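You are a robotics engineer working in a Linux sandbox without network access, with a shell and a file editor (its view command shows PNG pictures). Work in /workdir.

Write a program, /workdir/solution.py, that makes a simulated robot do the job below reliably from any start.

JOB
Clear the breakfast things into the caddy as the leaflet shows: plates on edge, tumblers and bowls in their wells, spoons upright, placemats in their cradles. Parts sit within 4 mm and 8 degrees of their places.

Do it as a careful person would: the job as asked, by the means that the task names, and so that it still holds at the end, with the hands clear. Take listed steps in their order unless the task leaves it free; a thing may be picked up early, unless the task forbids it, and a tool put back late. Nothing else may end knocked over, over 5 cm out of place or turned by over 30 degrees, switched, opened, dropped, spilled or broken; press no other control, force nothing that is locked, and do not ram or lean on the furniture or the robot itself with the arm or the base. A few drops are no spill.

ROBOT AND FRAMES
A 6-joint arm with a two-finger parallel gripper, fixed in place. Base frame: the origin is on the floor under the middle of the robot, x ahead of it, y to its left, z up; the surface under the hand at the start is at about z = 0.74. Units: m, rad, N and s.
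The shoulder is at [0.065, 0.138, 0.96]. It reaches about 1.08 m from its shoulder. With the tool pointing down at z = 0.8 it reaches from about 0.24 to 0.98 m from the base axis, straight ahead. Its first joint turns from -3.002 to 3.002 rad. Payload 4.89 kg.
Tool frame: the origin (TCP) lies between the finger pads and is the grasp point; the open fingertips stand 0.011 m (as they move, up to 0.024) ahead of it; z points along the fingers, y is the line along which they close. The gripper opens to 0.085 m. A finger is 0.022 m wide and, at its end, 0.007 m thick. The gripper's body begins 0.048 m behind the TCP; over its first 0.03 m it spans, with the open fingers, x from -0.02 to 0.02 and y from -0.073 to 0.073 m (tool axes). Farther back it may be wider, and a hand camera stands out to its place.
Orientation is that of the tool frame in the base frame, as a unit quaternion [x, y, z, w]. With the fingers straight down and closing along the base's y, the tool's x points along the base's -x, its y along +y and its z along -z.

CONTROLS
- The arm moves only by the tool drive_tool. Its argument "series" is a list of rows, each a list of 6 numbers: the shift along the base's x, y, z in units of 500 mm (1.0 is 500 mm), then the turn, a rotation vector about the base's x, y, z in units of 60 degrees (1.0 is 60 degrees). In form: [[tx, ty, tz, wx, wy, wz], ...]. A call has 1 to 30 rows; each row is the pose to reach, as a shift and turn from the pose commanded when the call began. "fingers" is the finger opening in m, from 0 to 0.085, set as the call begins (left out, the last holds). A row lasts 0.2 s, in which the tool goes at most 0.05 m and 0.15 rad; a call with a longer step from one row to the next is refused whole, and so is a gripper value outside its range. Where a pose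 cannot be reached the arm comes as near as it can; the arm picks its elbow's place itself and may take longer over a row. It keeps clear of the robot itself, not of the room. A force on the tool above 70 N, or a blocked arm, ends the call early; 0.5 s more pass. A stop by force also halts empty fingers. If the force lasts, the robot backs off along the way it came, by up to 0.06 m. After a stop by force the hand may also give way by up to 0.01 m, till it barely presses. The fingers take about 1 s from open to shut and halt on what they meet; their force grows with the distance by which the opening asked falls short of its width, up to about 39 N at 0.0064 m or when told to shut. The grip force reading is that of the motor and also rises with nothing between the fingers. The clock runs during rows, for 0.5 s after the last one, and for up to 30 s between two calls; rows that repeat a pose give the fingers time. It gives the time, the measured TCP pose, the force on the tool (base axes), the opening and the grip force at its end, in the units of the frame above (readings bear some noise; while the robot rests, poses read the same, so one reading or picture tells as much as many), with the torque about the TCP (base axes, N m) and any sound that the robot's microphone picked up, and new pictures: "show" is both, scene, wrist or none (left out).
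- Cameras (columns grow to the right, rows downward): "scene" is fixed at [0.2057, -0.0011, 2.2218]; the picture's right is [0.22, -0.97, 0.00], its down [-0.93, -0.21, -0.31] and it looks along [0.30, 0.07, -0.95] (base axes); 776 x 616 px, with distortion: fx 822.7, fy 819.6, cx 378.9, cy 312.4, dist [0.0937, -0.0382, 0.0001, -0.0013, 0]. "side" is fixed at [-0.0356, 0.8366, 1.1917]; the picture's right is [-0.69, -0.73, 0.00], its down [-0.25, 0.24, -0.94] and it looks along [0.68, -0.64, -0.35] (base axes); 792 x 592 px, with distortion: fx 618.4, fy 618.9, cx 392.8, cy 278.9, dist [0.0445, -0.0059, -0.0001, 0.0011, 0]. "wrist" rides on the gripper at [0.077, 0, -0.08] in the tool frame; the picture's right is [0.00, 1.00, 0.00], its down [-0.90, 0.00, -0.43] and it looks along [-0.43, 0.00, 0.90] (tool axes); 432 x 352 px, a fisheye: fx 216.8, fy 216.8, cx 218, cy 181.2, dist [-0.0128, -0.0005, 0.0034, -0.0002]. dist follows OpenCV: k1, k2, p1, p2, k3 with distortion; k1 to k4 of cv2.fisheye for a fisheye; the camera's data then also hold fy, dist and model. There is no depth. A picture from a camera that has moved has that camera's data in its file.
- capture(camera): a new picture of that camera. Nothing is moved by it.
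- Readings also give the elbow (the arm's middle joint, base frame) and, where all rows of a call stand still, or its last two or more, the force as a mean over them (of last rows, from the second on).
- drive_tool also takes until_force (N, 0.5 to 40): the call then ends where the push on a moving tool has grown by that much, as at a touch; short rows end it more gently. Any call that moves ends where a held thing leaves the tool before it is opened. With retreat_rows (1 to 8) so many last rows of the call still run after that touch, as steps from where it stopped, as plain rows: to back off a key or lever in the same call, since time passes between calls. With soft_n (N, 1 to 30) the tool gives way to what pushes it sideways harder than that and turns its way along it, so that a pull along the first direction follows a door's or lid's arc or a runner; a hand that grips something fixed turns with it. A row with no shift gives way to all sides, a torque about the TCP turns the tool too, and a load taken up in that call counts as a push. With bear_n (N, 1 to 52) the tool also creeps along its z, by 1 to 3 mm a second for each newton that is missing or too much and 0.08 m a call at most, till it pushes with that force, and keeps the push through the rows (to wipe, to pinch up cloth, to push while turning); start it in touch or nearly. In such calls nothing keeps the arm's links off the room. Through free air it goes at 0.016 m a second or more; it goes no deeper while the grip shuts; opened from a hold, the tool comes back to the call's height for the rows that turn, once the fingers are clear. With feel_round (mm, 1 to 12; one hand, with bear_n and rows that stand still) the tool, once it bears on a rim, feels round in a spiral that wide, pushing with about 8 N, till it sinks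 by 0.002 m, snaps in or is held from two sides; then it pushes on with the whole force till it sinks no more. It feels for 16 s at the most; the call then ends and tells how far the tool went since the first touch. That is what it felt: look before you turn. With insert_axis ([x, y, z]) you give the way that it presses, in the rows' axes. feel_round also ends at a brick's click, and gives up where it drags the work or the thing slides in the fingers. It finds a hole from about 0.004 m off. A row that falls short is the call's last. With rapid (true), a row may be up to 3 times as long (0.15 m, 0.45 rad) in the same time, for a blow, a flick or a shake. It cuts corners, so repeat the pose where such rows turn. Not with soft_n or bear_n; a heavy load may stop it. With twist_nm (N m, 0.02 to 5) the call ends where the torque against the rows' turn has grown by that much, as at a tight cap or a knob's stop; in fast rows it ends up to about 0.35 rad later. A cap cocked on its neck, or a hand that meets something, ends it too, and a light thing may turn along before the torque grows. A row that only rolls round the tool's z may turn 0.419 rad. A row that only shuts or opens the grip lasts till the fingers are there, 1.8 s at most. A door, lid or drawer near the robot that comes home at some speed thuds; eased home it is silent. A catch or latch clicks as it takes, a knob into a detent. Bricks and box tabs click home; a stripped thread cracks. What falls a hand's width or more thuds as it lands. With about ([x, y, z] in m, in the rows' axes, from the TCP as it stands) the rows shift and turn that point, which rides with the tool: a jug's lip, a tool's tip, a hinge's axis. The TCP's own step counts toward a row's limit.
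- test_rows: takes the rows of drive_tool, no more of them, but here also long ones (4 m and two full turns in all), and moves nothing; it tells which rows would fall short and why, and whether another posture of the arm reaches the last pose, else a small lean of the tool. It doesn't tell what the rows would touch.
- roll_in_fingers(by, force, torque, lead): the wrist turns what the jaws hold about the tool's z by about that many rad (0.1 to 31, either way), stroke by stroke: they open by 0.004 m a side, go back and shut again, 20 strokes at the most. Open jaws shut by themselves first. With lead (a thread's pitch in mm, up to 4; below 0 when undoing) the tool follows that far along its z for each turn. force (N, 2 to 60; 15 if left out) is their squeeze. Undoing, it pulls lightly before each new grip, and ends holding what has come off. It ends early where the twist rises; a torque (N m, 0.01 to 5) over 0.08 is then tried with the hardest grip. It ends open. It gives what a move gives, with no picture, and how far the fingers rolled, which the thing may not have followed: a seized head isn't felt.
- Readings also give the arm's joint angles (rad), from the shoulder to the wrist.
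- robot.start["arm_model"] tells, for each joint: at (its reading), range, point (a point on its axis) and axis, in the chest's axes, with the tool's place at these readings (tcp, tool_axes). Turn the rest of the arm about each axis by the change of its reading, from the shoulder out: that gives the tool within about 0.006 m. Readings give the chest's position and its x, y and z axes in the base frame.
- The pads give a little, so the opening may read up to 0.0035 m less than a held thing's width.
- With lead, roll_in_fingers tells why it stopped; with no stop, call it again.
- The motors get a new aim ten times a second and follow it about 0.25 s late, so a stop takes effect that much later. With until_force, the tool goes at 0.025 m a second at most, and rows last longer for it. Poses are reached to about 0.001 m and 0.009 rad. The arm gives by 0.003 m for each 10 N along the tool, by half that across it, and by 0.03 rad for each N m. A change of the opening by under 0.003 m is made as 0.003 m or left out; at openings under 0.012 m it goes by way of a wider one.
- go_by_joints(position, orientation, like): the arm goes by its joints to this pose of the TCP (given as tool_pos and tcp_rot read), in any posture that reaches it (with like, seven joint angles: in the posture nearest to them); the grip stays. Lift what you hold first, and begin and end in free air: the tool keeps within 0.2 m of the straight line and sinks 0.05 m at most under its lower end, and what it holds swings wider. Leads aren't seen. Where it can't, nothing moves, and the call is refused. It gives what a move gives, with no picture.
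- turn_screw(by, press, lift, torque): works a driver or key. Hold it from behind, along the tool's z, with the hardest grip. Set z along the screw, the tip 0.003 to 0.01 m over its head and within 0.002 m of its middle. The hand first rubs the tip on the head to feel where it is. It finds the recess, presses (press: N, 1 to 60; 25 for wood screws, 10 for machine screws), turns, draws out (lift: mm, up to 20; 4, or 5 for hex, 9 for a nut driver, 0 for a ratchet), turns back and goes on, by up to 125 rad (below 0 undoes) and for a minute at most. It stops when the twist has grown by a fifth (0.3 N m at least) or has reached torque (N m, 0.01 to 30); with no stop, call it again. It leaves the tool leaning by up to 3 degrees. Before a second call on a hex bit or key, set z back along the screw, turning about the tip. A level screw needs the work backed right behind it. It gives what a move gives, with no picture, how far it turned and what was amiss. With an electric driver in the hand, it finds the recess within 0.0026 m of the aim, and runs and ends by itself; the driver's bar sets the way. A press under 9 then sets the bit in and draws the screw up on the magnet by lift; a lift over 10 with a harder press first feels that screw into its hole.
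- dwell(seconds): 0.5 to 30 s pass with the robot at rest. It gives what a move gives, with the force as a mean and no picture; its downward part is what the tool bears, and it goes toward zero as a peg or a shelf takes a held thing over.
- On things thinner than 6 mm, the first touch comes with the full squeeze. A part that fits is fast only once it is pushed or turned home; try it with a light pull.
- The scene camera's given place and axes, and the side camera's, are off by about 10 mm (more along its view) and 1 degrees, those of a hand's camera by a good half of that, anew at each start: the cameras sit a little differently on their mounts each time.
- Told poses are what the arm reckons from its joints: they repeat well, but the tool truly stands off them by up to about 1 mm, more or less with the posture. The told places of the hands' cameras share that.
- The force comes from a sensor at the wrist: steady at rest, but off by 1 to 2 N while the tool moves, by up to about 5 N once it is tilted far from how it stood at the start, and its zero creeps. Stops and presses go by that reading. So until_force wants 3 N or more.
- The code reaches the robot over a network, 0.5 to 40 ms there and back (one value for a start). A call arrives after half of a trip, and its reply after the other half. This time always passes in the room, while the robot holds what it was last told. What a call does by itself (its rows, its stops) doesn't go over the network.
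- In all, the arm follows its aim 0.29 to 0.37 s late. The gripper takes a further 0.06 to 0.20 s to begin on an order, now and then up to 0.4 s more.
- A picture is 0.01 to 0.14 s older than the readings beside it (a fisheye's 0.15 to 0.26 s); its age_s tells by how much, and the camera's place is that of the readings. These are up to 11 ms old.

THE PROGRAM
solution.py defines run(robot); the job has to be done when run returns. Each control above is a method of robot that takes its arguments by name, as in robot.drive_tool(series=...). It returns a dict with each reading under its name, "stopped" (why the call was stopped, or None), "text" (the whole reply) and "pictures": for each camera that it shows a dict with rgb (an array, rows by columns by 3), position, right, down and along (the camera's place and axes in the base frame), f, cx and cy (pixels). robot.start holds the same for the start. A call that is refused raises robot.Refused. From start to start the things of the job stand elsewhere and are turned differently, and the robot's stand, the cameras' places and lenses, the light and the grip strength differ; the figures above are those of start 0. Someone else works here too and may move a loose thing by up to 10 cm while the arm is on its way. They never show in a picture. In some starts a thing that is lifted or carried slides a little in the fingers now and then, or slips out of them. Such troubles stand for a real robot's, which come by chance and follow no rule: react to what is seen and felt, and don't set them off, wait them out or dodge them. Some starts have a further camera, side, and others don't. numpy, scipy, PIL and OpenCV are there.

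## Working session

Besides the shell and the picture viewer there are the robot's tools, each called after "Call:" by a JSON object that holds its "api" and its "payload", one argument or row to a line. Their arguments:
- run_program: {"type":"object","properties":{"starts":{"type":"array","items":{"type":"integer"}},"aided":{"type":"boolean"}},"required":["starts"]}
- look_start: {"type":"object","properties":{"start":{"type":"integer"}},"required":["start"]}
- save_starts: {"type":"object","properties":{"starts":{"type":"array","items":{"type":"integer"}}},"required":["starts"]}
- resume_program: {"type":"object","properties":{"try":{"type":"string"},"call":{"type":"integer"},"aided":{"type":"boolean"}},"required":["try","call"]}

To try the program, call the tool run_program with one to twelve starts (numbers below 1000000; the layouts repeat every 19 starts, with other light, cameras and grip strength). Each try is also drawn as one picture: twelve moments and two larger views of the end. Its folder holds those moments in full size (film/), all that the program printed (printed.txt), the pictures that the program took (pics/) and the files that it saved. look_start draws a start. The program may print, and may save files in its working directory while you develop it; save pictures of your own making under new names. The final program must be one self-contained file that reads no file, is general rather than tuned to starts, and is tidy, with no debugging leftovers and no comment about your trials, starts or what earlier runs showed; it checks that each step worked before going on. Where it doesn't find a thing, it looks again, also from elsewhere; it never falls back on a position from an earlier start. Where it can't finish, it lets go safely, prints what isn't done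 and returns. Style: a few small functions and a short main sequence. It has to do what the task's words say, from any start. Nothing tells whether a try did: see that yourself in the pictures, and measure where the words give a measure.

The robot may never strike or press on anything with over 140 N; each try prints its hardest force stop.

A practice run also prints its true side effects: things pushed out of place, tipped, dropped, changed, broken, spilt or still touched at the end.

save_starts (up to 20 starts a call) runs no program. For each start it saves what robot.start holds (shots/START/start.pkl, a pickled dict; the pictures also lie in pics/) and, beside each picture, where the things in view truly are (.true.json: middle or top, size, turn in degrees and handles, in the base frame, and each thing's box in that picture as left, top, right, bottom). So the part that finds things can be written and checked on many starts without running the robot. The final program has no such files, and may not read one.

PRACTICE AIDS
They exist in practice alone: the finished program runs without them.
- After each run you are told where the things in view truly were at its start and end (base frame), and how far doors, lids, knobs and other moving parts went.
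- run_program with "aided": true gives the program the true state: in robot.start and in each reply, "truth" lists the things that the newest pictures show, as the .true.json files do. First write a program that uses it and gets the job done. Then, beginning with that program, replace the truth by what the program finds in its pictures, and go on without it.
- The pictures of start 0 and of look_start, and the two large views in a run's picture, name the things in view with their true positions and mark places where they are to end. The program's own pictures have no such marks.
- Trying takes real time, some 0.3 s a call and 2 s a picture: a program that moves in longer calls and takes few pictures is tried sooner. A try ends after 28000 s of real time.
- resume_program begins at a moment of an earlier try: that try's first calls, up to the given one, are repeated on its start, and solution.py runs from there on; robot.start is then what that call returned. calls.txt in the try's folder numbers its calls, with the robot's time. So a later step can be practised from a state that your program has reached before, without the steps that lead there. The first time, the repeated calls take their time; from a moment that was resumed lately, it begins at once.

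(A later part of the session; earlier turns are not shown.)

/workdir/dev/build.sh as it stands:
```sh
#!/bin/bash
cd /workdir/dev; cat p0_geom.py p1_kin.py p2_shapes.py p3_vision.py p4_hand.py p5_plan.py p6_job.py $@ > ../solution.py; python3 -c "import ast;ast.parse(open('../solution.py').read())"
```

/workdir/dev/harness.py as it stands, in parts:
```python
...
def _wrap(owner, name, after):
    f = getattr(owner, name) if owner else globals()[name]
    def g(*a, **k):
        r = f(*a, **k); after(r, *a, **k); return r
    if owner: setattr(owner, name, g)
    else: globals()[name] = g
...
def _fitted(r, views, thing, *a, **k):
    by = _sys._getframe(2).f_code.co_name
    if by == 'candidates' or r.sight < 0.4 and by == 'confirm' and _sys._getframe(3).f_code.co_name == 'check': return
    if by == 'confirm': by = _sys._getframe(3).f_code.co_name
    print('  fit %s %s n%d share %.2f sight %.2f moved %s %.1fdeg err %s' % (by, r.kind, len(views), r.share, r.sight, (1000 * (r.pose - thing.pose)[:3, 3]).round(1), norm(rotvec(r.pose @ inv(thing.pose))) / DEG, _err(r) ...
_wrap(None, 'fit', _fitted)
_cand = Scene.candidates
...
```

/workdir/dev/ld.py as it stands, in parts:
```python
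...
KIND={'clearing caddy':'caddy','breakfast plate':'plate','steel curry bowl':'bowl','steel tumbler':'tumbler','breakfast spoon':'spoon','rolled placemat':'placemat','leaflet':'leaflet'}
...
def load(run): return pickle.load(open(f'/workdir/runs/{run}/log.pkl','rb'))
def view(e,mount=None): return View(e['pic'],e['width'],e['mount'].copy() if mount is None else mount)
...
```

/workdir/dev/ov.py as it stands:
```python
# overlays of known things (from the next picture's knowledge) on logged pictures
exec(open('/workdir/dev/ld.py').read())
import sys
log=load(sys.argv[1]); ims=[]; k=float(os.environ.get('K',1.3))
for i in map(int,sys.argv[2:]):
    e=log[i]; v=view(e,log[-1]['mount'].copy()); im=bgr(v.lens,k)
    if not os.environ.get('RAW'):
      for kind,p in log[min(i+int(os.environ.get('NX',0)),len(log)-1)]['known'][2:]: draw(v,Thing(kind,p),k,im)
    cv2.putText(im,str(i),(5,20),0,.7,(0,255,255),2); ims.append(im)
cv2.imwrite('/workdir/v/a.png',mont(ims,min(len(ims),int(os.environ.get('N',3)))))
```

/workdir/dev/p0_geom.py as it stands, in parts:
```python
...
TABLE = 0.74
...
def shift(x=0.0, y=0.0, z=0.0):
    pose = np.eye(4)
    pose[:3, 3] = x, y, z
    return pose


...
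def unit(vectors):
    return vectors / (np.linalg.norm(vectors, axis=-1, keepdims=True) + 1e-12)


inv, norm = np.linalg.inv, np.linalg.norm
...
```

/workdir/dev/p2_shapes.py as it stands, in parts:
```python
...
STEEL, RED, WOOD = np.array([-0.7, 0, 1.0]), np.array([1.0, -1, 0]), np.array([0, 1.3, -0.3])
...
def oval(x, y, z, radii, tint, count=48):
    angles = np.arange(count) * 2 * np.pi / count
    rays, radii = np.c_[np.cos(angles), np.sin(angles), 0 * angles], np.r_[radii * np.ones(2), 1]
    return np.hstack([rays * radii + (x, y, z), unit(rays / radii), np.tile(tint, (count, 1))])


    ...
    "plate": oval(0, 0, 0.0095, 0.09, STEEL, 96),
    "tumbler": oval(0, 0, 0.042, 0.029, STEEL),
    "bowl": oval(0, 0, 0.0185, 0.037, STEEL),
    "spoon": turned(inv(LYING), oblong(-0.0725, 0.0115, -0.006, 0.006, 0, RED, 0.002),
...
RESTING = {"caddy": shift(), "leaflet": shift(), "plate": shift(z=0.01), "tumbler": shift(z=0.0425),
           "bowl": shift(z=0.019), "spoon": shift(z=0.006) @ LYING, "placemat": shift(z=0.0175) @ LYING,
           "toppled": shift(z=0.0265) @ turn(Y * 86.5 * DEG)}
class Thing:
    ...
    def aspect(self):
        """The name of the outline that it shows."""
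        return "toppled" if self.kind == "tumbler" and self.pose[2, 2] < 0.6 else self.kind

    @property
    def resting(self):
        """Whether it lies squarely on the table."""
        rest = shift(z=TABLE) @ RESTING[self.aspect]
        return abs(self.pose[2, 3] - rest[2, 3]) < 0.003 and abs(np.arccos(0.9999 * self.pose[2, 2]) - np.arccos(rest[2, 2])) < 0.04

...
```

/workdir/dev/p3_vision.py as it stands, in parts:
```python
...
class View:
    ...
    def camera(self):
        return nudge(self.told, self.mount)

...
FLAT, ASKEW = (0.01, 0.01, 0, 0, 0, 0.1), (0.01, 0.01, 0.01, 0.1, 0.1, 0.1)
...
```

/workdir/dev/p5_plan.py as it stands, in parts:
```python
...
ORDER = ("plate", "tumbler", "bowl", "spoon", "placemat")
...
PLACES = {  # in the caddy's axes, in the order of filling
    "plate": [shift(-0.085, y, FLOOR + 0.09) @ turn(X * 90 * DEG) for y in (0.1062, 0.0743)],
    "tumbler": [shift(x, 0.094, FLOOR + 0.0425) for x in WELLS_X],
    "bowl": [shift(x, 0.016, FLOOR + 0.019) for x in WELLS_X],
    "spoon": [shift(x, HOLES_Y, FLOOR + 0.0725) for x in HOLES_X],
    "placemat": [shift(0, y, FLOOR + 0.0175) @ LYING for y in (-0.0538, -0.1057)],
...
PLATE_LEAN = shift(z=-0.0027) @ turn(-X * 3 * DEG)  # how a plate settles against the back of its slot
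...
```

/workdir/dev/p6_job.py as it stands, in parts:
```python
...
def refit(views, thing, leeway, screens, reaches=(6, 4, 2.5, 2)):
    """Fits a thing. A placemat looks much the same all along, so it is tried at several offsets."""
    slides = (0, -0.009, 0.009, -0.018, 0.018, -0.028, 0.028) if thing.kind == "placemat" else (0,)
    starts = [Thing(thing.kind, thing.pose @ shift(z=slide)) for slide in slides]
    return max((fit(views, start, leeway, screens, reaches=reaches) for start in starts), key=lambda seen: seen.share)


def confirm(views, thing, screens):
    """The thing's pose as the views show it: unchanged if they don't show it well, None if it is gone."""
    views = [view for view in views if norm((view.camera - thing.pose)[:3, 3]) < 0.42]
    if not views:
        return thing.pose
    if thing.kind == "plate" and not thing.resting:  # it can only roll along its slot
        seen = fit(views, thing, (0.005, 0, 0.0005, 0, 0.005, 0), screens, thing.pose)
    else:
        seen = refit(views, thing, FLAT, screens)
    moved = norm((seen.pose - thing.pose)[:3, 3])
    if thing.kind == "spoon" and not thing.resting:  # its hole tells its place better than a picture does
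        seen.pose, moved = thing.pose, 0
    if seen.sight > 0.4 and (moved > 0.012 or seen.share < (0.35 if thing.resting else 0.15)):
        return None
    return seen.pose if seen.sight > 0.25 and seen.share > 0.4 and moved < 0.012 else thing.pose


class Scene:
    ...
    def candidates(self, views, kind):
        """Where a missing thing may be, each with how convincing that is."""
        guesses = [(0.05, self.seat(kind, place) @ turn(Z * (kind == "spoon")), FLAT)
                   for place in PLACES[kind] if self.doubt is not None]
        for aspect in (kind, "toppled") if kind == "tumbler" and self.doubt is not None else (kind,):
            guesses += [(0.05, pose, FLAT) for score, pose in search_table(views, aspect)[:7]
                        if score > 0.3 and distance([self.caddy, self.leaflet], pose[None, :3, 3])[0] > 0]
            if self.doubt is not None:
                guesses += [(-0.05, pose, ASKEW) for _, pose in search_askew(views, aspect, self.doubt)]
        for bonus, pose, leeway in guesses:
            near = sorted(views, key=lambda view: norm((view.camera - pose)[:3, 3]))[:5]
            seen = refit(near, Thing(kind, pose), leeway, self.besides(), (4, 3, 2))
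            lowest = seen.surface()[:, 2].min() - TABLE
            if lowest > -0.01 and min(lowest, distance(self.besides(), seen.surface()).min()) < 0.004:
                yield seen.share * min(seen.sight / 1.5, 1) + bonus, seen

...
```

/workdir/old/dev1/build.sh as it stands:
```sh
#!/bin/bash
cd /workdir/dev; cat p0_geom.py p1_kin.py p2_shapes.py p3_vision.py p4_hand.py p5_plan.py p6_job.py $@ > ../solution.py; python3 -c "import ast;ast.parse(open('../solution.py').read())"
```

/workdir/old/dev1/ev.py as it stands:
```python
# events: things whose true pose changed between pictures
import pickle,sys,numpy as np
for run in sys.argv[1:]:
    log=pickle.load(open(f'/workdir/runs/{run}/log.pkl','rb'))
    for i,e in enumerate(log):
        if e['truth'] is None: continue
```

```bash
cd /workdir/dev; python3 - <<'E'
s=open('p2_shapes.py').read()
s=s.replace('''    "tumbler": oval(0, 0, 0.042, 0.029, STEEL),
''','''    "racked": np.vstack([np.roll(oval(0, 0, 0.0095, 0.09, STEEL, 96), 5, 0)[:59],  # rim, and back edge of the wall
                         [[*row[:3], *-unit(row[3:6] + 2.5 * Z), *STEEL] for row in oval(0, 0, -0.01, 0.082, STEEL, 96)[8:41]]]),
    "tumbler": oval(0, 0, 0.042, 0.029, STEEL),
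''')
s=s.replace('''        return "toppled" if self.kind == "tumbler" and self.pose[2, 2] < 0.6 else self.kind
''','''        if self.kind == "plate" and self.pose[2, 1] > 0.98 and self.pose[2, 3] < TABLE + 0.12:
            return "racked"
        return "toppled" if self.kind == "tumbler" and self.pose[2, 2] < 0.6 else self.kind
''')
s=s.replace('rest = shift(z=TABLE) @ RESTING[self.aspect]','rest = shift(z=TABLE) @ RESTING.get(self.aspect, shift())')
open('p2_shapes.py','w').write(s)
s=open('p6_job.py').read()
s=s.replace('''    if thing.kind == "plate" and not thing.resting:  # it''','''    if thing.aspect == "racked":  # it''')
open('p6_job.py','w').write(s)
E
cat > t10.py <<'E'
exec(open('/workdir/dev/ld.py').read())
res={}
for run in sorted(os.path.basename(p) for p in glob.glob('/workdir/runs/01[12]*')):
    log=load(run); m=log[-1]['mount']
    sets=[list(range(6,10))]
    for i,e in enumerate(log):
        if i>12 and log[i-1]['by']!='tour' and i+3<len(log) and all(log[i+k]['by']=='tour' for k in range(4)): sets.append(list(range(i,i+4)))
    for idx in sets:
        e=log[idx[0]]; known=[Thing(*k) for k in (e['known'] or log[12]['known'])]; caddy=known[0]
        views=[view(log[i],m.copy()) for i in idx]
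        if norm(np.mean([v.camera[:2,3] for v in views],0)-caddy.pose[:2,3])>.2: continue
        for kind in ORDER:
          tr=[np.array(t['centre']) for i in idx for t in log[i]['truth'] if KIND[t['name']]==kind]
          for pl in PLACES[kind]:
            seat=caddy.pose@pl@(PLATE_LEAN if kind=='plate' else shift())
            t=[t for t in tr if norm(t-seat[:3,3])<.012]
            scr=[k for k in known if norm((k.pose-seat)[:3,3])>.015]
            f=refit(views,Thing(kind,seat),FLAT,scr,(4,3,2))
            res.setdefault((kind,bool(t)),[]).append((f.share*min(f.sight/1.5,1),f.sight,1000*norm(f.pose[:2,3]-t[0][:2]) if t else 0))
for k in sorted(res):
    r=np.array(res[k]); print(k,len(r),'q',np.percentile(r[:,0],[0,10,50,90,100]),'sight %.2f..%.2f err med %.2f max %.2f'%(r[:,1].min(),r[:,1].max(),np.median(r[:,2]),abs(r[:,2]).max()))
E
OMP_NUM_THREADS=1 python3 t10.py
```

```text
Traceback (most recent call last):
  File "/workdir/dev/t10.py", line 9, in <module>
    e=log[idx[0]]; known=[Thing(*k) for k in (e['known'] or log[12]['known'])]; caddy=known[0]
                                                                                      ~~~~~^^^
IndexError: list index out of range
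```

```bash
cd /workdir/dev; sed -i "s/(e\['known'\] or log\[12\]\['known'\])/next(x['known'] for x in log[idx[0]:] if x['known'])/" t10.py; OMP_NUM_THREADS=1 python3 t10.py
```

```text
('bowl', False) 32 q [0.   0.04 0.09 0.13 0.17] sight 0.00..4.00 err med 0.00 max 0.00
('bowl', True) 44 q [0.9  0.91 0.96 0.99 1.  ] sight 2.52..4.00 err med 0.66 max 2.23
('placemat', False) 40 q [0.   0.05 0.1  0.17 0.21] sight 0.00..3.99 err med 0.00 max 0.00
('placemat', True) 36 q [0.43 0.5  0.55 0.62 0.69] sight 3.49..4.00 err med 1.75 max 3.15
('plate', False) 26 q [0.   0.02 0.05 0.1  0.12] sight 0.00..3.83 err med 0.00 max 0.00
('plate', True) 50 q [0.29 0.39 0.49 0.57 0.67] sight 2.25..3.63 err med 0.82 max 2.73
('spoon', False) 36 q [0.   0.01 0.04 0.07 0.1 ] sight 0.00..2.78 err med 0.00 max 0.00
('spoon', True) 40 q [0.42 0.45 0.54 0.57 0.62] sight 1.90..2.78 err med 0.82 max 2.08
('tumbler', False) 26 q [0.   0.04 0.08 0.11 0.13] sight 0.00..4.00 err med 0.00 max 0.00
('tumbler', True) 50 q [0.67 0.74 0.89 0.97 1.  ] sight 2.15..4.00 err med 0.77 max 3.49
```

```bash
cd /workdir/dev; python3 - <<'E'
s=open('p6_job.py').read()
s=s.replace('''    return seen.pose if seen.sight > 0.25 and seen.share > 0.4 and moved < 0.012 else thing.pose''','''    clear = seen.sight > 0.25 and seen.share > (0.25 if thing.aspect == "racked" else 0.4)
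    return seen.pose if clear and moved < 0.012 else thing.pose''')
s=s.replace('''        guesses = [(0.05, self.seat(kind, place)''','''        guesses = [(0.23 if kind == "plate" else 0.12, self.seat(kind, place)''')
open('p6_job.py','w').write(s)
s=open('harness.py').read()
s=s.replace('''    by = _sys._getframe(2).f_code.co_name
    if by == 'candidates' or''','''    by = _sys._getframe(2).f_code.co_name
    if by == '<genexpr>': return
    if by == 'candidates' or''')
s=s.replace("_wrap(None, 'fit', _fitted)","_wrap(None, 'fit', _fitted); _wrap(None, 'refit', _fitted)")
open('harness.py','w').write(s)
E
python3 - <<'E'
import pickle
l=pickle.load(open('/workdir/runs/012_start25/log.pkl','rb')); print(len(l)); print([t for t in l[-1]['truth'] if 'spoon' in t['name']])
E
n=$(python3 -c "import pickle;print(len(pickle.load(open('/workdir/runs/012_start25/log.pkl','rb'))))"); RAW=1 K=1.6 N=2 python3 ov.py 012_start25 $((n-4)) $((n-1)); B=12 python3 ev.py 012_start51 | cut -c1-180 | head -70
```

```text
71
[{'name': 'breakfast spoon', 'centre': [0.707, 0.108, 0.824], 'size': [0.145, 0.027, 0.012], 'yaw': 11.0, 'tilt': 90, 'foot_top_z': [0.752, 0.897]}, {'name': 'breakfast spoon', 'centre': [0.708, 0.03, 0.824], 'size': [0.145, 0.027, 0.012], 'yaw': 35.0, 'tilt': 90, 'foot_top_z': [0.752, 0.897]}]
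p22c84  fit <genexpr> placemat n1 share 0.64 sight 0.98 moved [0.  0.1 0. ] 0.0deg err [23.  -1.9 -0.5]
p22c84  fit <genexpr> placemat n1 share 0.62 sight 1.00 moved [0.  0.1 0. ] 0.0deg err [-22.9   0.1  -0.5]
p22c84  fit <genexpr> placemat n1 share 0.64 sight 0.94 moved [2.1 0.1 0. ] 0.0deg err [30.9 -2.2 -0.5]
p23c89  fit check_grip tumbler n1 share 0.66 sight 0.58 moved [-0.4  0.3 -1.2] 0.4deg err [ 1.2 -0.4  0.6]
p24c91  fit check_grip tumbler n1 share 0.85 sight 0.58 moved [-0.4  0.3  0.2] 0.3deg err [ 1.  -0.3  0.1]
p24c91  fit <genexpr> caddy n1 share 0.48 sight 0.59 moved [-1.4  0.4  0. ] 0.3deg err [ 3.2 -0.9  0. ]
    [call 93] touch F=[-0.3, -1.0, 0.9] w=0.0571
  feel short 1.8 deliver
p25c96  fit <genexpr> tumbler n1 share 1.00 sight 1.00 moved [ 0.2 -0.2  0. ] 0.0deg err [ 1.8  0.4 -0.3]
  misfit 0.06 [0.2 0.2 0. ]
== tumbler from [0.836 0.351 0.782] to [ 0.85  -0.066  0.794] opening 0.078  t=232 cpu=28
p26c100  fit <genexpr> tumbler n1 share 0.07 sight 1.00 moved [-2.9  4.3  0. ] 0.0deg err [-31.7 -52.1  -0.5]
Looking again: the tumbler is not where it was
  misfit 0.41 [-1.7 -1.5 -0. ]
== spoon from [0.948 0.363 0.746] to [0.9   0.33  0.746] opening 0.028  t=376 cpu=41
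p43c171  fit <genexpr> spoon n1 share 0.88 sight 0.80 moved [-0.1  0.  -0. ] 0.6deg err [2.4 0.6 0. ]
p43c171  fit <genexpr> placemat n1 share 0.00 sight 0.00 moved [0. 0. 0.] 0.0deg err [ 3.2  0.7 -0.5]
p43c171  fit <genexpr> placemat n1 share 0.00 sight 0.00 moved [0. 0. 0.] 0.0deg err [12.   2.6 -0.5]
p43c171  fit <genexpr> placemat n1 share 0.00 sight 0.00 moved [0. 0. 0.] 0.0deg err [-5.6 -1.2 -0.5]
p43c171  fit <genexpr> placemat n1 share 0.00 sight 0.00 moved [0. 0. 0.] 0.0deg err [20.8  4.5 -0.5]
p43c171  fit <genexpr> placemat n1 share 0.00 sight 0.00 moved [0. 0. 0.] 0.0deg err [-14.4  -3.1  -0.5]
p43c171  fit <genexpr> placemat n1 share 0.00 sight 0.00 moved [0. 0. 0.] 0.0deg err [30.6  6.6 -0.5]
p43c171  fit <genexpr> placemat n1 share 0.00 sight 0.00 moved [0. 0. 0.] 0.0deg err [-24.2  -5.2  -0.5]
p44c176  fit check_grip spoon n1 share 0.50 sight 0.49 moved [-0.6  0.1  0. ] 0.7deg err [ 2.2  0.6 -0.4]
    [call 177] stopped in row 5: the held thing left the tool; the commanded pose is  F=[-0.6, 0.9, -2.4] w=0.0
Looking again: stopped in row 5: the held thing left the tool; the commanded pose is now the measured one
== spoon from [ 0.9   -0.242  0.746] to [0.763 0.114 0.824] opening 0.022  t=542 cpu=54
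p57c241  fit <genexpr> placemat n1 share 0.00 sight 0.00 moved [0. 0. 0.] 0.0deg err [ 5.1 -1.  -0.5]
p57c241  fit <genexpr> placemat n1 share 0.00 sight 0.00 moved [0. 0. 0.] 0.0deg err [-3.9 -0.6 -0.5]
p57c241  fit <genexpr> placemat n1 share 0.00 sight 0.00 moved [0. 0. 0.] 0.0deg err [14.1 -1.4 -0.5]
p57c241  fit <genexpr> placemat n1 share 0.00 sight 0.00 moved [0. 0. 0.] 0.0deg err [-12.9  -0.3  -0.5]
p57c241  fit <genexpr> placemat n1 share 0.00 sight 0.00 moved [0. 0. 0.] 0.0deg err [23.1 -1.8 -0.5]
p57c241  fit <genexpr> placemat n1 share 0.00 sight 0.00 moved [0. 0. 0.] 0.0deg err [-22.9   0.1  -0.5]
p57c241  fit <genexpr> placemat n1 share 0.00 sight 0.00 moved [0. 0. 0.] 0.0deg err [33.  -2.2 -0.5]
p58c246  fit check_grip spoon n1 share 0.62 sight 0.62 moved [-0.   0.1 -0. ] 0.5deg err [ 0.2 -0.4 -1.8]
p59c249  fit check_grip spoon n1 share 0.55 sight 0.63 moved [-0.   0.5 -0.5] 0.8deg err [2.5 0.2 2.7]
p59c249  fit <genexpr> caddy n1 share 0.72 sight 0.36 moved [-0.3  1.3 -0. ] 0.1deg err [ 2.6 -1.1  0. ]
    [call 251] touch F=[-0.4, -0.1, 0.2] w=0.012
  feel short 39.5 deliver
Looking again: the spoon did not go in
```

View /workdir/v/a.png

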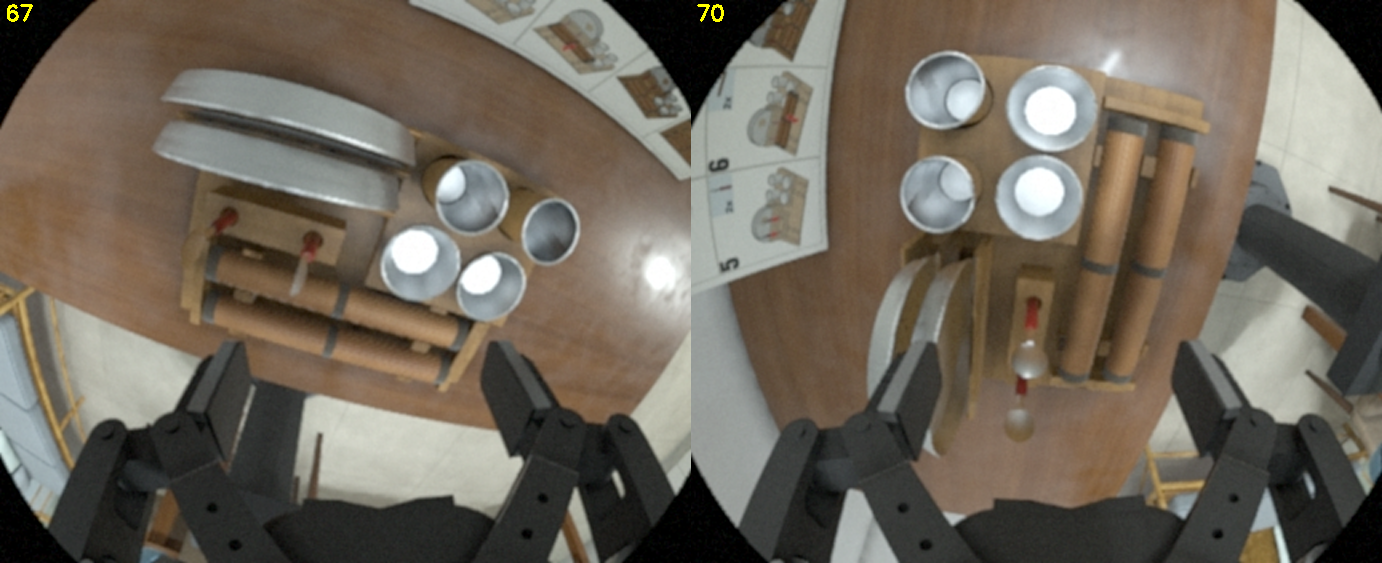

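```bash
cd /workdir/dev; grep -v "genexpr> placemat\|\[pic" ../runs/012_start22/trace.txt | sed -n '/^== spoon/,/^== plate/p' | head -50 | cut -c1-170; grep -B8 -h "Looking" ../runs/012_start25/trace.txt | grep -v "genexpr> placemat"| cut -c1-170; grep -h "^==" ../runs/012_start25/trace.txt
```

```text
== spoon from [1.021 0.257 0.746] to [0.93  0.39  0.746] opening 0.033  t=45 cpu=18
  fit <genexpr> spoon n1 share 0.61 sight 1.00 moved [ 1.5  0.1 -0. ] 1.5deg err [0.8 1.4 0. ]
    [call 32] stopped in row 3: the held thing left the tool; the commanded pose is  F=[2.4, 0.8, -2.0] w=0.0
Looking again: stopped in row 3: the held thing left the tool; the commanded pose is now the measured one
  fit <genexpr> caddy n1 share 0.00 sight 0.00 moved [0. 0. 0.] 0.0deg err [-0.4  0.1  0. ]
  fit <genexpr> bowl n3 share 0.84 sight 3.00 moved [ 1.   0.5 -0. ] 1.4deg err [0.2 0.3 0. ]
  fit <genexpr> tumbler n3 share 0.87 sight 3.00 moved [ 0.5  1.4 -0. ] 2.8deg err [ 1.2  0.6 -0.5]
  fit <genexpr> plate n2 share 0.91 sight 0.76 moved [1.2 0.  0. ] 3.3deg err [-0.6  1.1  0. ]
  fit <genexpr> spoon n3 share 0.02 sight 1.37 moved [-0.4 -0.1  0. ] 0.0deg err [287.1 109.8 -78.3]
  fit <genexpr> spoon n3 share 0.04 sight 1.22 moved [ 4.7 -4.   0. ] 0.1deg err [283.1 193.7 -78.3]
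  fit <genexpr> spoon n3 share 0.86 sight 3.00 moved [ 0.9 -0.1 -0. ] 1.7deg err [1.1 1.1 0. ]
  fit <genexpr> spoon n3 share 0.68 sight 2.97 moved [-0.1  2.8 -0. ] 2.0deg err [-27.9  55.2   0. ]
  fit <genexpr> spoon n3 share 0.58 sight 1.67 moved [-3.5 -2.7  0. ] 5.4deg err [ 0.5 -3.3  0. ]
  fit <genexpr> spoon n3 share 0.46 sight 1.98 moved [-0.2 -2.7  0. ] 0.5deg err [-20.8 -60.3   0. ]
  fit <genexpr> spoon n3 share 0.23 sight 0.97 moved [-8.4 -1.3  0. ] 0.3deg err [530.4  85.3  -0. ]
  fit <genexpr> spoon n3 share 0.25 sight 0.75 moved [-4.5  6.8 -0. ] 0.0deg err [565.5 134.2   0. ]
  fit <genexpr> spoon n3 share 0.87 sight 3.00 moved [-0.2  3.2 -6.2] 10.0deg err [0.7 1.4 0.2]
  fit <genexpr> spoon n3 share 0.68 sight 2.97 moved [ 5.1  1.4 -8.1] 0.9deg err [-28.6  55.2   2.1]
  fit <genexpr> spoon n3 share 0.19 sight 3.00 moved [-3.7  1.3 -3.9] 4.2deg err [  4.1 -48.7  -2.1]
  fit <genexpr> spoon n3 share 0.09 sight 2.93 moved [-2.  -1.8 -0.3] 2.5deg err [142.5  78.4 -65.7]
  fit <genexpr> spoon n3 share 0.04 sight 2.98 moved [-3.3  3.5 -0.9] 0.4deg err [151.7 -22.9 -49.1]
  fit <genexpr> spoon n3 share 0.03 sight 2.98 moved [-2.1  1.7  0.5] 1.7deg err [174.5 -21.1 -58.5]
  fit <genexpr> spoon n3 share 0.06 sight 1.31 moved [-1.7 -0.9  1. ] 2.3deg err [118.1  53.5 -15. ]
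  fit <genexpr> spoon n3 share 0.09 sight 2.58 moved [ 1.5 -2.2 -1.9] 4.7deg err [-61.1 162.7 -48.1]
  fit <genexpr> spoon n3 share 0.11 sight 2.40 moved [4.2 3.1 2. ] 4.5deg err [60.2  1.5 -8. ]
  fit <genexpr> spoon n3 share 0.09 sight 0.98 moved [-2.2  1.  -1.7] 4.6deg err [ -97.4  167.6 -100.3]
  cand spoon 0.91(0.86 s3.0 [1.018 0.257 0.746] t89) 0.82(0.87 s3.0 [1.018 0.257 0.746] t87) 0.73(0.68 s3.0 [1.047 0.203 0.746] t89) 0.63(0.58 s1.7 [ 0.933 -0.256  0.746]
== spoon from [1.018 0.257 0.746] to [0.93  0.39  0.746] opening 0.028  t=102 cpu=29
  fit <genexpr> spoon n1 share 0.52 sight 1.00 moved [-0.  -0.6 -0. ] 1.9deg err [1.1 1.7 0. ]
  fit check_grip spoon n1 share 0.18 sight 0.76 moved [-1.1  1.8  0. ] 0.1deg err [ 1.3  1.1 -0.5]
  fit check_grip spoon n1 share 0.23 sight 0.75 moved [ 1.8  0.2 -0. ] 0.7deg err [-0.6  0.3 -1.4]
  feel short 2.7 deliver
  fit <genexpr> spoon n1 share 0.36 sight 1.00 moved [-0.  -0.7  0. ] 1.1deg err [-1.   0.7 -0. ]
  misfit 61.15 [-244.6  194.1  -78.3]
== plate from [0.658 0.324 0.75 ] to [0.831 0.107 0.842] opening 0.016  t=151 cpu=30
== spoon from [0.93  0.39  0.746] to [0.732 0.148 0.824] opening 0.022  t=408 cpu=41
  fit <genexpr> spoon n1 share 0.87 sight 0.95 moved [-1.6 -1.4  0. ] 3.0deg err [ 0.6  1.4 -0. ]
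  fit check_grip spoon n1 share 0.83 sight 0.61 moved [-0.9 -0.9  0. ] 0.3deg err [0.3 1.2 0.4]
  fit check_grip spoon n1 share 0.82 sight 0.62 moved [ 0.1 -0.1 -2.3] 1.1deg err [ 1.2 -0.7  2.7]
  fit <genexpr> caddy n1 share 0.55 sight 0.26 moved [0.4 0.1 0. ] 0.0deg err [-0.8 -0.   0. ]
  fit <genexpr> spoon n1 share 0.65 sight 0.55 moved [ 2.9  7.  -0. ] 0.0deg err [-3.2 -7.3  0.7]
  misfit 0.00 [0. 0. 0.]
== spoon from [ 0.932 -0.259  0.746] to [ 0.9   -0.24   0.746] opening 0.022  t=479 cpu=45
  fit <genexpr> spoon n1 share 0.62 sight 0.94 moved [ 1.6 -2.2 -0. ] 1.5deg err [-0.3  1.9  0. ]
  fit check_grip spoon n1 share 0.52 sight 0.48 moved [-0.4 -0.2 -0. ] 0.4deg err [ 1.3  2.8 -0.3]
  fit check_grip spoon n1 share 0.60 sight 0.61 moved [ 0.3 -1.1 -0. ] 0.5deg err [ 1.   3.4 -0.4]
  fit <genexpr> caddy n1 share 0.18 sight 0.10 moved [-0.2 -0.1  0. ] 0.1deg err [-0.2  0.2  0. ]
  feel short 2.1 deliver
  fit <genexpr> spoon n1 share 0.59 sight 0.91 moved [ 1.2  1.2 -0. ] 2.4deg err [-0.2  2.8  0. ]
  misfit 76.15 [304.6 174.5 -78.3]
== bowl from [ 0.899 -0.053  0.759] to [ 0.717 -0.074  0.771] opening 0.085  t=246 cpu=25
    [pic 29 call 114 grasp]
  fit <genexpr> bowl n1 share 0.98 sight 1.00 moved [ 0.4 -0.   0. ] 0.0deg err [0.1 1.  0. ]
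  fit <genexpr> bowl n1 share 0.00 sight 0.00 moved [0. 0. 0.] 0.0deg err [-0.1  0.7  0. ]
  fit <genexpr> spoon n1 share 0.83 sight 0.28 moved [ 0.3  2.8 -0. ] 0.2deg err [ 0.2 -2.5  0. ]
    [pic 30 call 119 check_grip]
  fit check_grip bowl n1 share 0.68 sight 0.83 moved [ 0.7  0.6 -1.4] 0.3deg err [-0.   0.4  1.3]
    [call 120] stopped in row 6: the held thing left the tool; the commanded pose is  F=[0.7, -0.3, 0.4] w=0.0108
Looking again: stopped in row 6: the held thing left the tool; the commanded pose is now the measured one
== plate from [0.598 0.279 0.75 ] to [0.806 0.07  0.842] opening 0.016  t=44 cpu=18
== plate from [0.808 0.067 0.842] to [0.806 0.07  0.842] opening 0.016  t=105 cpu=19
== plate from [ 0.625 -0.336  0.75 ] to [0.774 0.069 0.842] opening 0.016  t=124 cpu=20
== tumbler from [ 0.792 -0.364  0.783] to [ 0.795 -0.073  0.794] opening 0.078  t=174 cpu=22
== tumbler from [1.008 0.213 0.782] to [ 0.796 -0.152  0.794] opening 0.078  t=210 cpu=23
== bowl from [ 0.899 -0.053  0.759] to [ 0.717 -0.074  0.771] opening 0.085  t=246 cpu=25
== bowl from [ 0.876 -0.047  0.759] to [ 0.717 -0.073  0.771] opening 0.085  t=295 cpu=29
== bowl from [0.75  0.225 0.759] to [ 0.718 -0.152  0.771] opening 0.085  t=343 cpu=31
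== spoon from [0.884 0.284 0.746] to [0.84  0.3   0.746] opening 0.022  t=383 cpu=35
== spoon from [0.841 0.297 0.746] to [0.707 0.109 0.824] opening 0.022  t=424 cpu=36
== spoon from [ 0.869 -0.308  0.746] to [ 0.84  -0.3    0.746] opening 0.022  t=486 cpu=41
== spoon from [ 0.841 -0.299  0.746] to [0.708 0.029 0.824] opening 0.022  t=525 cpu=42
== placemat from [0.713 0.445 0.758] to [ 0.647 -0.016  0.769] opening 0.055  t=592 cpu=44
== placemat from [ 0.659 -0.515  0.758] to [ 0.595 -0.016  0.769] opening 0.055  t=636 cpu=45
```

```bash
cd /workdir/dev; echo "_DROP=('tumbler','bowl','spoon','placemat','plate')" > drop.py; ./build.sh drop.py harness.py; tail -c 300 ../solution.py
```

```text
  _sys.stdout.close(); _sys.stdout = out
        for l in open('trace.txt'):
            if l.startswith(('Look', 'Not')): _S.setdefault('said', []).append(l[:90].strip())
        import collections; print(dict(collections.Counter(_S.get('said', []))))
        _pk.dump(p.log, open('log.pkl', 'wb'))
```

Call:
{"api": "run_program", "payload": {
  "starts": [20,21,24,26],
  "aided": true
}}

```text
start 20: the program ran to its end; ended at 1283 s after 499 calls; force stops 0; side effects: cl mat0 on the floor; picture: runs/013_start20/film.png
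truly, at the start (base frame, m): clearing caddy middle [0.641, 0.028, 0.784], turned -90.0 degrees; breakfast plate middle [0.561, 0.326, 0.75], turned -89.0 degrees; steel curry bowl middle [0.725, 0.28, 0.759], turned -84.0 degrees; steel tumbler middle [0.572, 0.569, 0.782], turned -26.0 degrees; breakfast spoon middle [0.945, 0.208, 0.746], turned 71.0 degrees; rolled placemat middle [0.615, 0.47, 0.757], turned 0.0 degrees; breakfast plate middle [0.575, -0.285, 0.75], turned -20.0 degrees; steel curry bowl middle [0.735, -0.235, 0.759], turned -90.0 degrees; steel tumbler middle [0.749, -0.356, 0.782], turned -95.0 degrees; breakfast spoon middle [0.815, -0.296, 0.746], turned -94.0 degrees; rolled placemat middle [0.739, -0.453, 0.757], turned -7.0 degrees
truly, at the end (base frame, m): clearing caddy middle [0.641, 0.028, 0.784], turned -90.0 degrees; breakfast plate middle [0.75, 0.116, 0.841], turned -92.0 degrees; steel curry bowl middle [0.656, -0.107, 0.771], turned -96.0 degrees; steel tumbler middle [0.736, -0.108, 0.794], turned -26.0 degrees; breakfast spoon middle [0.648, 0.152, 0.824], turned 9.0 degrees; rolled placemat middle [-0.015, 0.337, 0.018], turned 165.0 degrees; breakfast plate middle [0.718, 0.113, 0.841], turned 83.0 degrees; steel curry bowl middle [0.657, -0.03, 0.771], turned -92.0 degrees; steel tumbler middle [0.735, -0.029, 0.794], turned -96.0 degrees; breakfast spoon middle [0.648, 0.073, 0.824], turned 5.0 degrees; rolled placemat middle [0.588, 0.027, 0.769], turned 91.0 degrees
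{'Looking again: test drop': 5, 'Not done: a placemat is not in its place': 1}

start 21: the program ran to its end; ended at 864 s after 368 calls; force stops 1, the hardest at 70 N; side effects: none; picture: runs/013_start21/film.png
truly, at the start (base frame, m): clearing caddy middle [0.635, 0.035, 0.784], turned -89.0 degrees; breakfast plate middle [0.572, 0.329, 0.75], turned -90.0 degrees; steel curry bowl middle [0.914, 0.113, 0.759], turned 147.0 degrees; steel tumbler middle [0.877, 0.294, 0.782], turned -168.0 degrees; breakfast spoon middle [0.753, 0.343, 0.746], turned 112.0 degrees; rolled placemat middle [0.73, 0.512, 0.757], turned 6.0 degrees; breakfast plate middle [0.575, -0.285, 0.75], turned -20.0 degrees; steel curry bowl middle [0.735, -0.235, 0.759], turned -90.0 degrees; steel tumbler middle [0.744, -0.356, 0.782], turned -87.0 degrees; breakfast spoon middle [0.821, -0.201, 0.746], turned -75.0 degrees; rolled placemat middle [0.653, -0.433, 0.757], turned 0.0 degrees
truly, at the end (base frame, m): clearing caddy middle [0.635, 0.035, 0.784], turned -89.0 degrees; breakfast plate middle [0.743, 0.123, 0.841], turned -89.0 degrees; steel curry bowl middle [0.653, -0.101, 0.771], turned 147.0 degrees; steel tumbler middle [0.73, -0.02, 0.794], turned -162.0 degrees; breakfast spoon middle [0.641, 0.161, 0.824], turned 15.0 degrees; rolled placemat middle [0.529, 0.035, 0.769], turned 91.0 degrees; breakfast plate middle [0.711, 0.121, 0.841], turned -87.0 degrees; steel curry bowl middle [0.653, -0.021, 0.771], turned -120.0 degrees; steel tumbler middle [0.867, -0.04, 0.766], turned -91.0 degrees; breakfast spoon middle [0.64, 0.08, 0.824], turned 12.0 degrees; rolled placemat middle [0.582, 0.034, 0.769], turned 91.0 degrees; leaflet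 middle [1.003, -0.209, 0.873], turned -95.0 degrees
{'Looking again: test drop': 4, 'Not done: a tumbler is not in its place': 1}

start 24: the program ran to its end; ended at 997 s after 426 calls; force stops 0; side effects: none; picture: runs/013_start24/film.png
truly, at the start (base frame, m): clearing caddy middle [0.608, 0.12, 0.784], turned -90.0 degrees; breakfast plate middle [0.491, 0.422, 0.75], turned -7.0 degrees; steel curry bowl middle [0.852, 0.259, 0.759], turned 87.0 degrees; steel tumbler middle [0.692, 0.423, 0.782], turned -82.0 degrees; breakfast spoon middle [0.788, 0.44, 0.746], turned 119.0 degrees; rolled placemat middle [0.548, 0.598, 0.757], turned 3.0 degrees; breakfast plate middle [0.525, -0.185, 0.75], turned -20.0 degrees; steel curry bowl middle [0.692, -0.142, 0.759], turned -94.0 degrees; steel tumbler middle [0.692, -0.24, 0.782], turned -69.0 degrees; breakfast spoon middle [0.774, -0.204, 0.746], turned -95.0 degrees; rolled placemat middle [0.575, -0.349, 0.757], turned -1.0 degrees
truly, at the end (base frame, m): clearing caddy middle [0.608, 0.12, 0.784], turned -90.0 degrees; breakfast plate middle [0.717, 0.206, 0.841], turned 84.0 degrees; steel curry bowl middle [0.624, 0.062, 0.771], turned 57.0 degrees; steel tumbler middle [0.701, -0.018, 0.794], turned -82.0 degrees; breakfast spoon middle [0.617, 0.244, 0.824], turned 9.0 degrees; rolled placemat middle [0.503, 0.122, 0.769], turned 90.0 degrees; breakfast plate middle [0.685, 0.206, 0.841], turned 92.0 degrees; steel curry bowl middle [0.623, -0.016, 0.771], turned -8.0 degrees; steel tumbler middle [0.701, 0.061, 0.794], turned -68.0 degrees; breakfast spoon middle [0.616, 0.165, 0.824], turned 5.0 degrees; rolled placemat middle [0.556, 0.121, 0.769], turned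 90.0 degrees; leaflet middle [0.931, -0.026, 0.873], turned -86.0 degrees
{'Looking again: test drop': 4, 'Looking again: the fingers landed on something': 1}

start 26: the program ran to its end; ended at 1227 s after 478 calls; force stops 0; side effects: cl mat0 on the floor; picture: runs/013_start26/film.png
truly, at the start (base frame, m): clearing caddy middle [0.575, 0.179, 0.784], turned -93.0 degrees; breakfast plate middle [0.525, 0.475, 0.75], turned -90.0 degrees; steel curry bowl middle [0.678, 0.515, 0.759], turned 5.0 degrees; steel tumbler middle [0.849, 0.289, 0.782], turned -167.0 degrees; breakfast spoon middle [0.753, 0.395, 0.746], turned 89.0 degrees; rolled placemat middle [0.566, 0.618, 0.757], turned 3.0 degrees; breakfast plate middle [0.525, -0.135, 0.75], turned -20.0 degrees; steel curry bowl middle [0.688, -0.073, 0.759], turned -90.0 degrees; steel tumbler middle [0.689, -0.181, 0.782], turned -96.0 degrees; breakfast spoon middle [0.76, -0.065, 0.746], turned -91.0 degrees; rolled placemat middle [0.648, -0.334, 0.757], turned -9.0 degrees
truly, at the end (base frame, m): clearing caddy middle [0.575, 0.179, 0.784], turned -94.0 degrees; breakfast plate middle [0.689, 0.258, 0.841], turned 46.0 degrees; steel curry bowl middle [0.582, 0.041, 0.771], turned -1.0 degrees; steel tumbler middle [0.786, 0.105, 0.766], turned -109.0 degrees; breakfast spoon middle [0.59, 0.302, 0.824], turned 8.0 degrees; rolled placemat middle [-0.052, 0.546, 0.018], turned 168.0 degrees; breakfast plate middle [0.657, 0.259, 0.841], turned 82.0 degrees; steel curry bowl middle [0.588, 0.121, 0.771], turned -105.0 degrees; steel tumbler middle [0.666, 0.116, 0.794], turned -97.0 degrees; breakfast spoon middle [0.586, 0.223, 0.825], turned -39.0 degrees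; rolled placemat middle [0.521, 0.181, 0.769], turned 86.0 degrees
{'Looking again: test drop': 5, 'Not done: a tumbler is not in its place': 1, 'Not done: a placemat is not in its place': 1}
```

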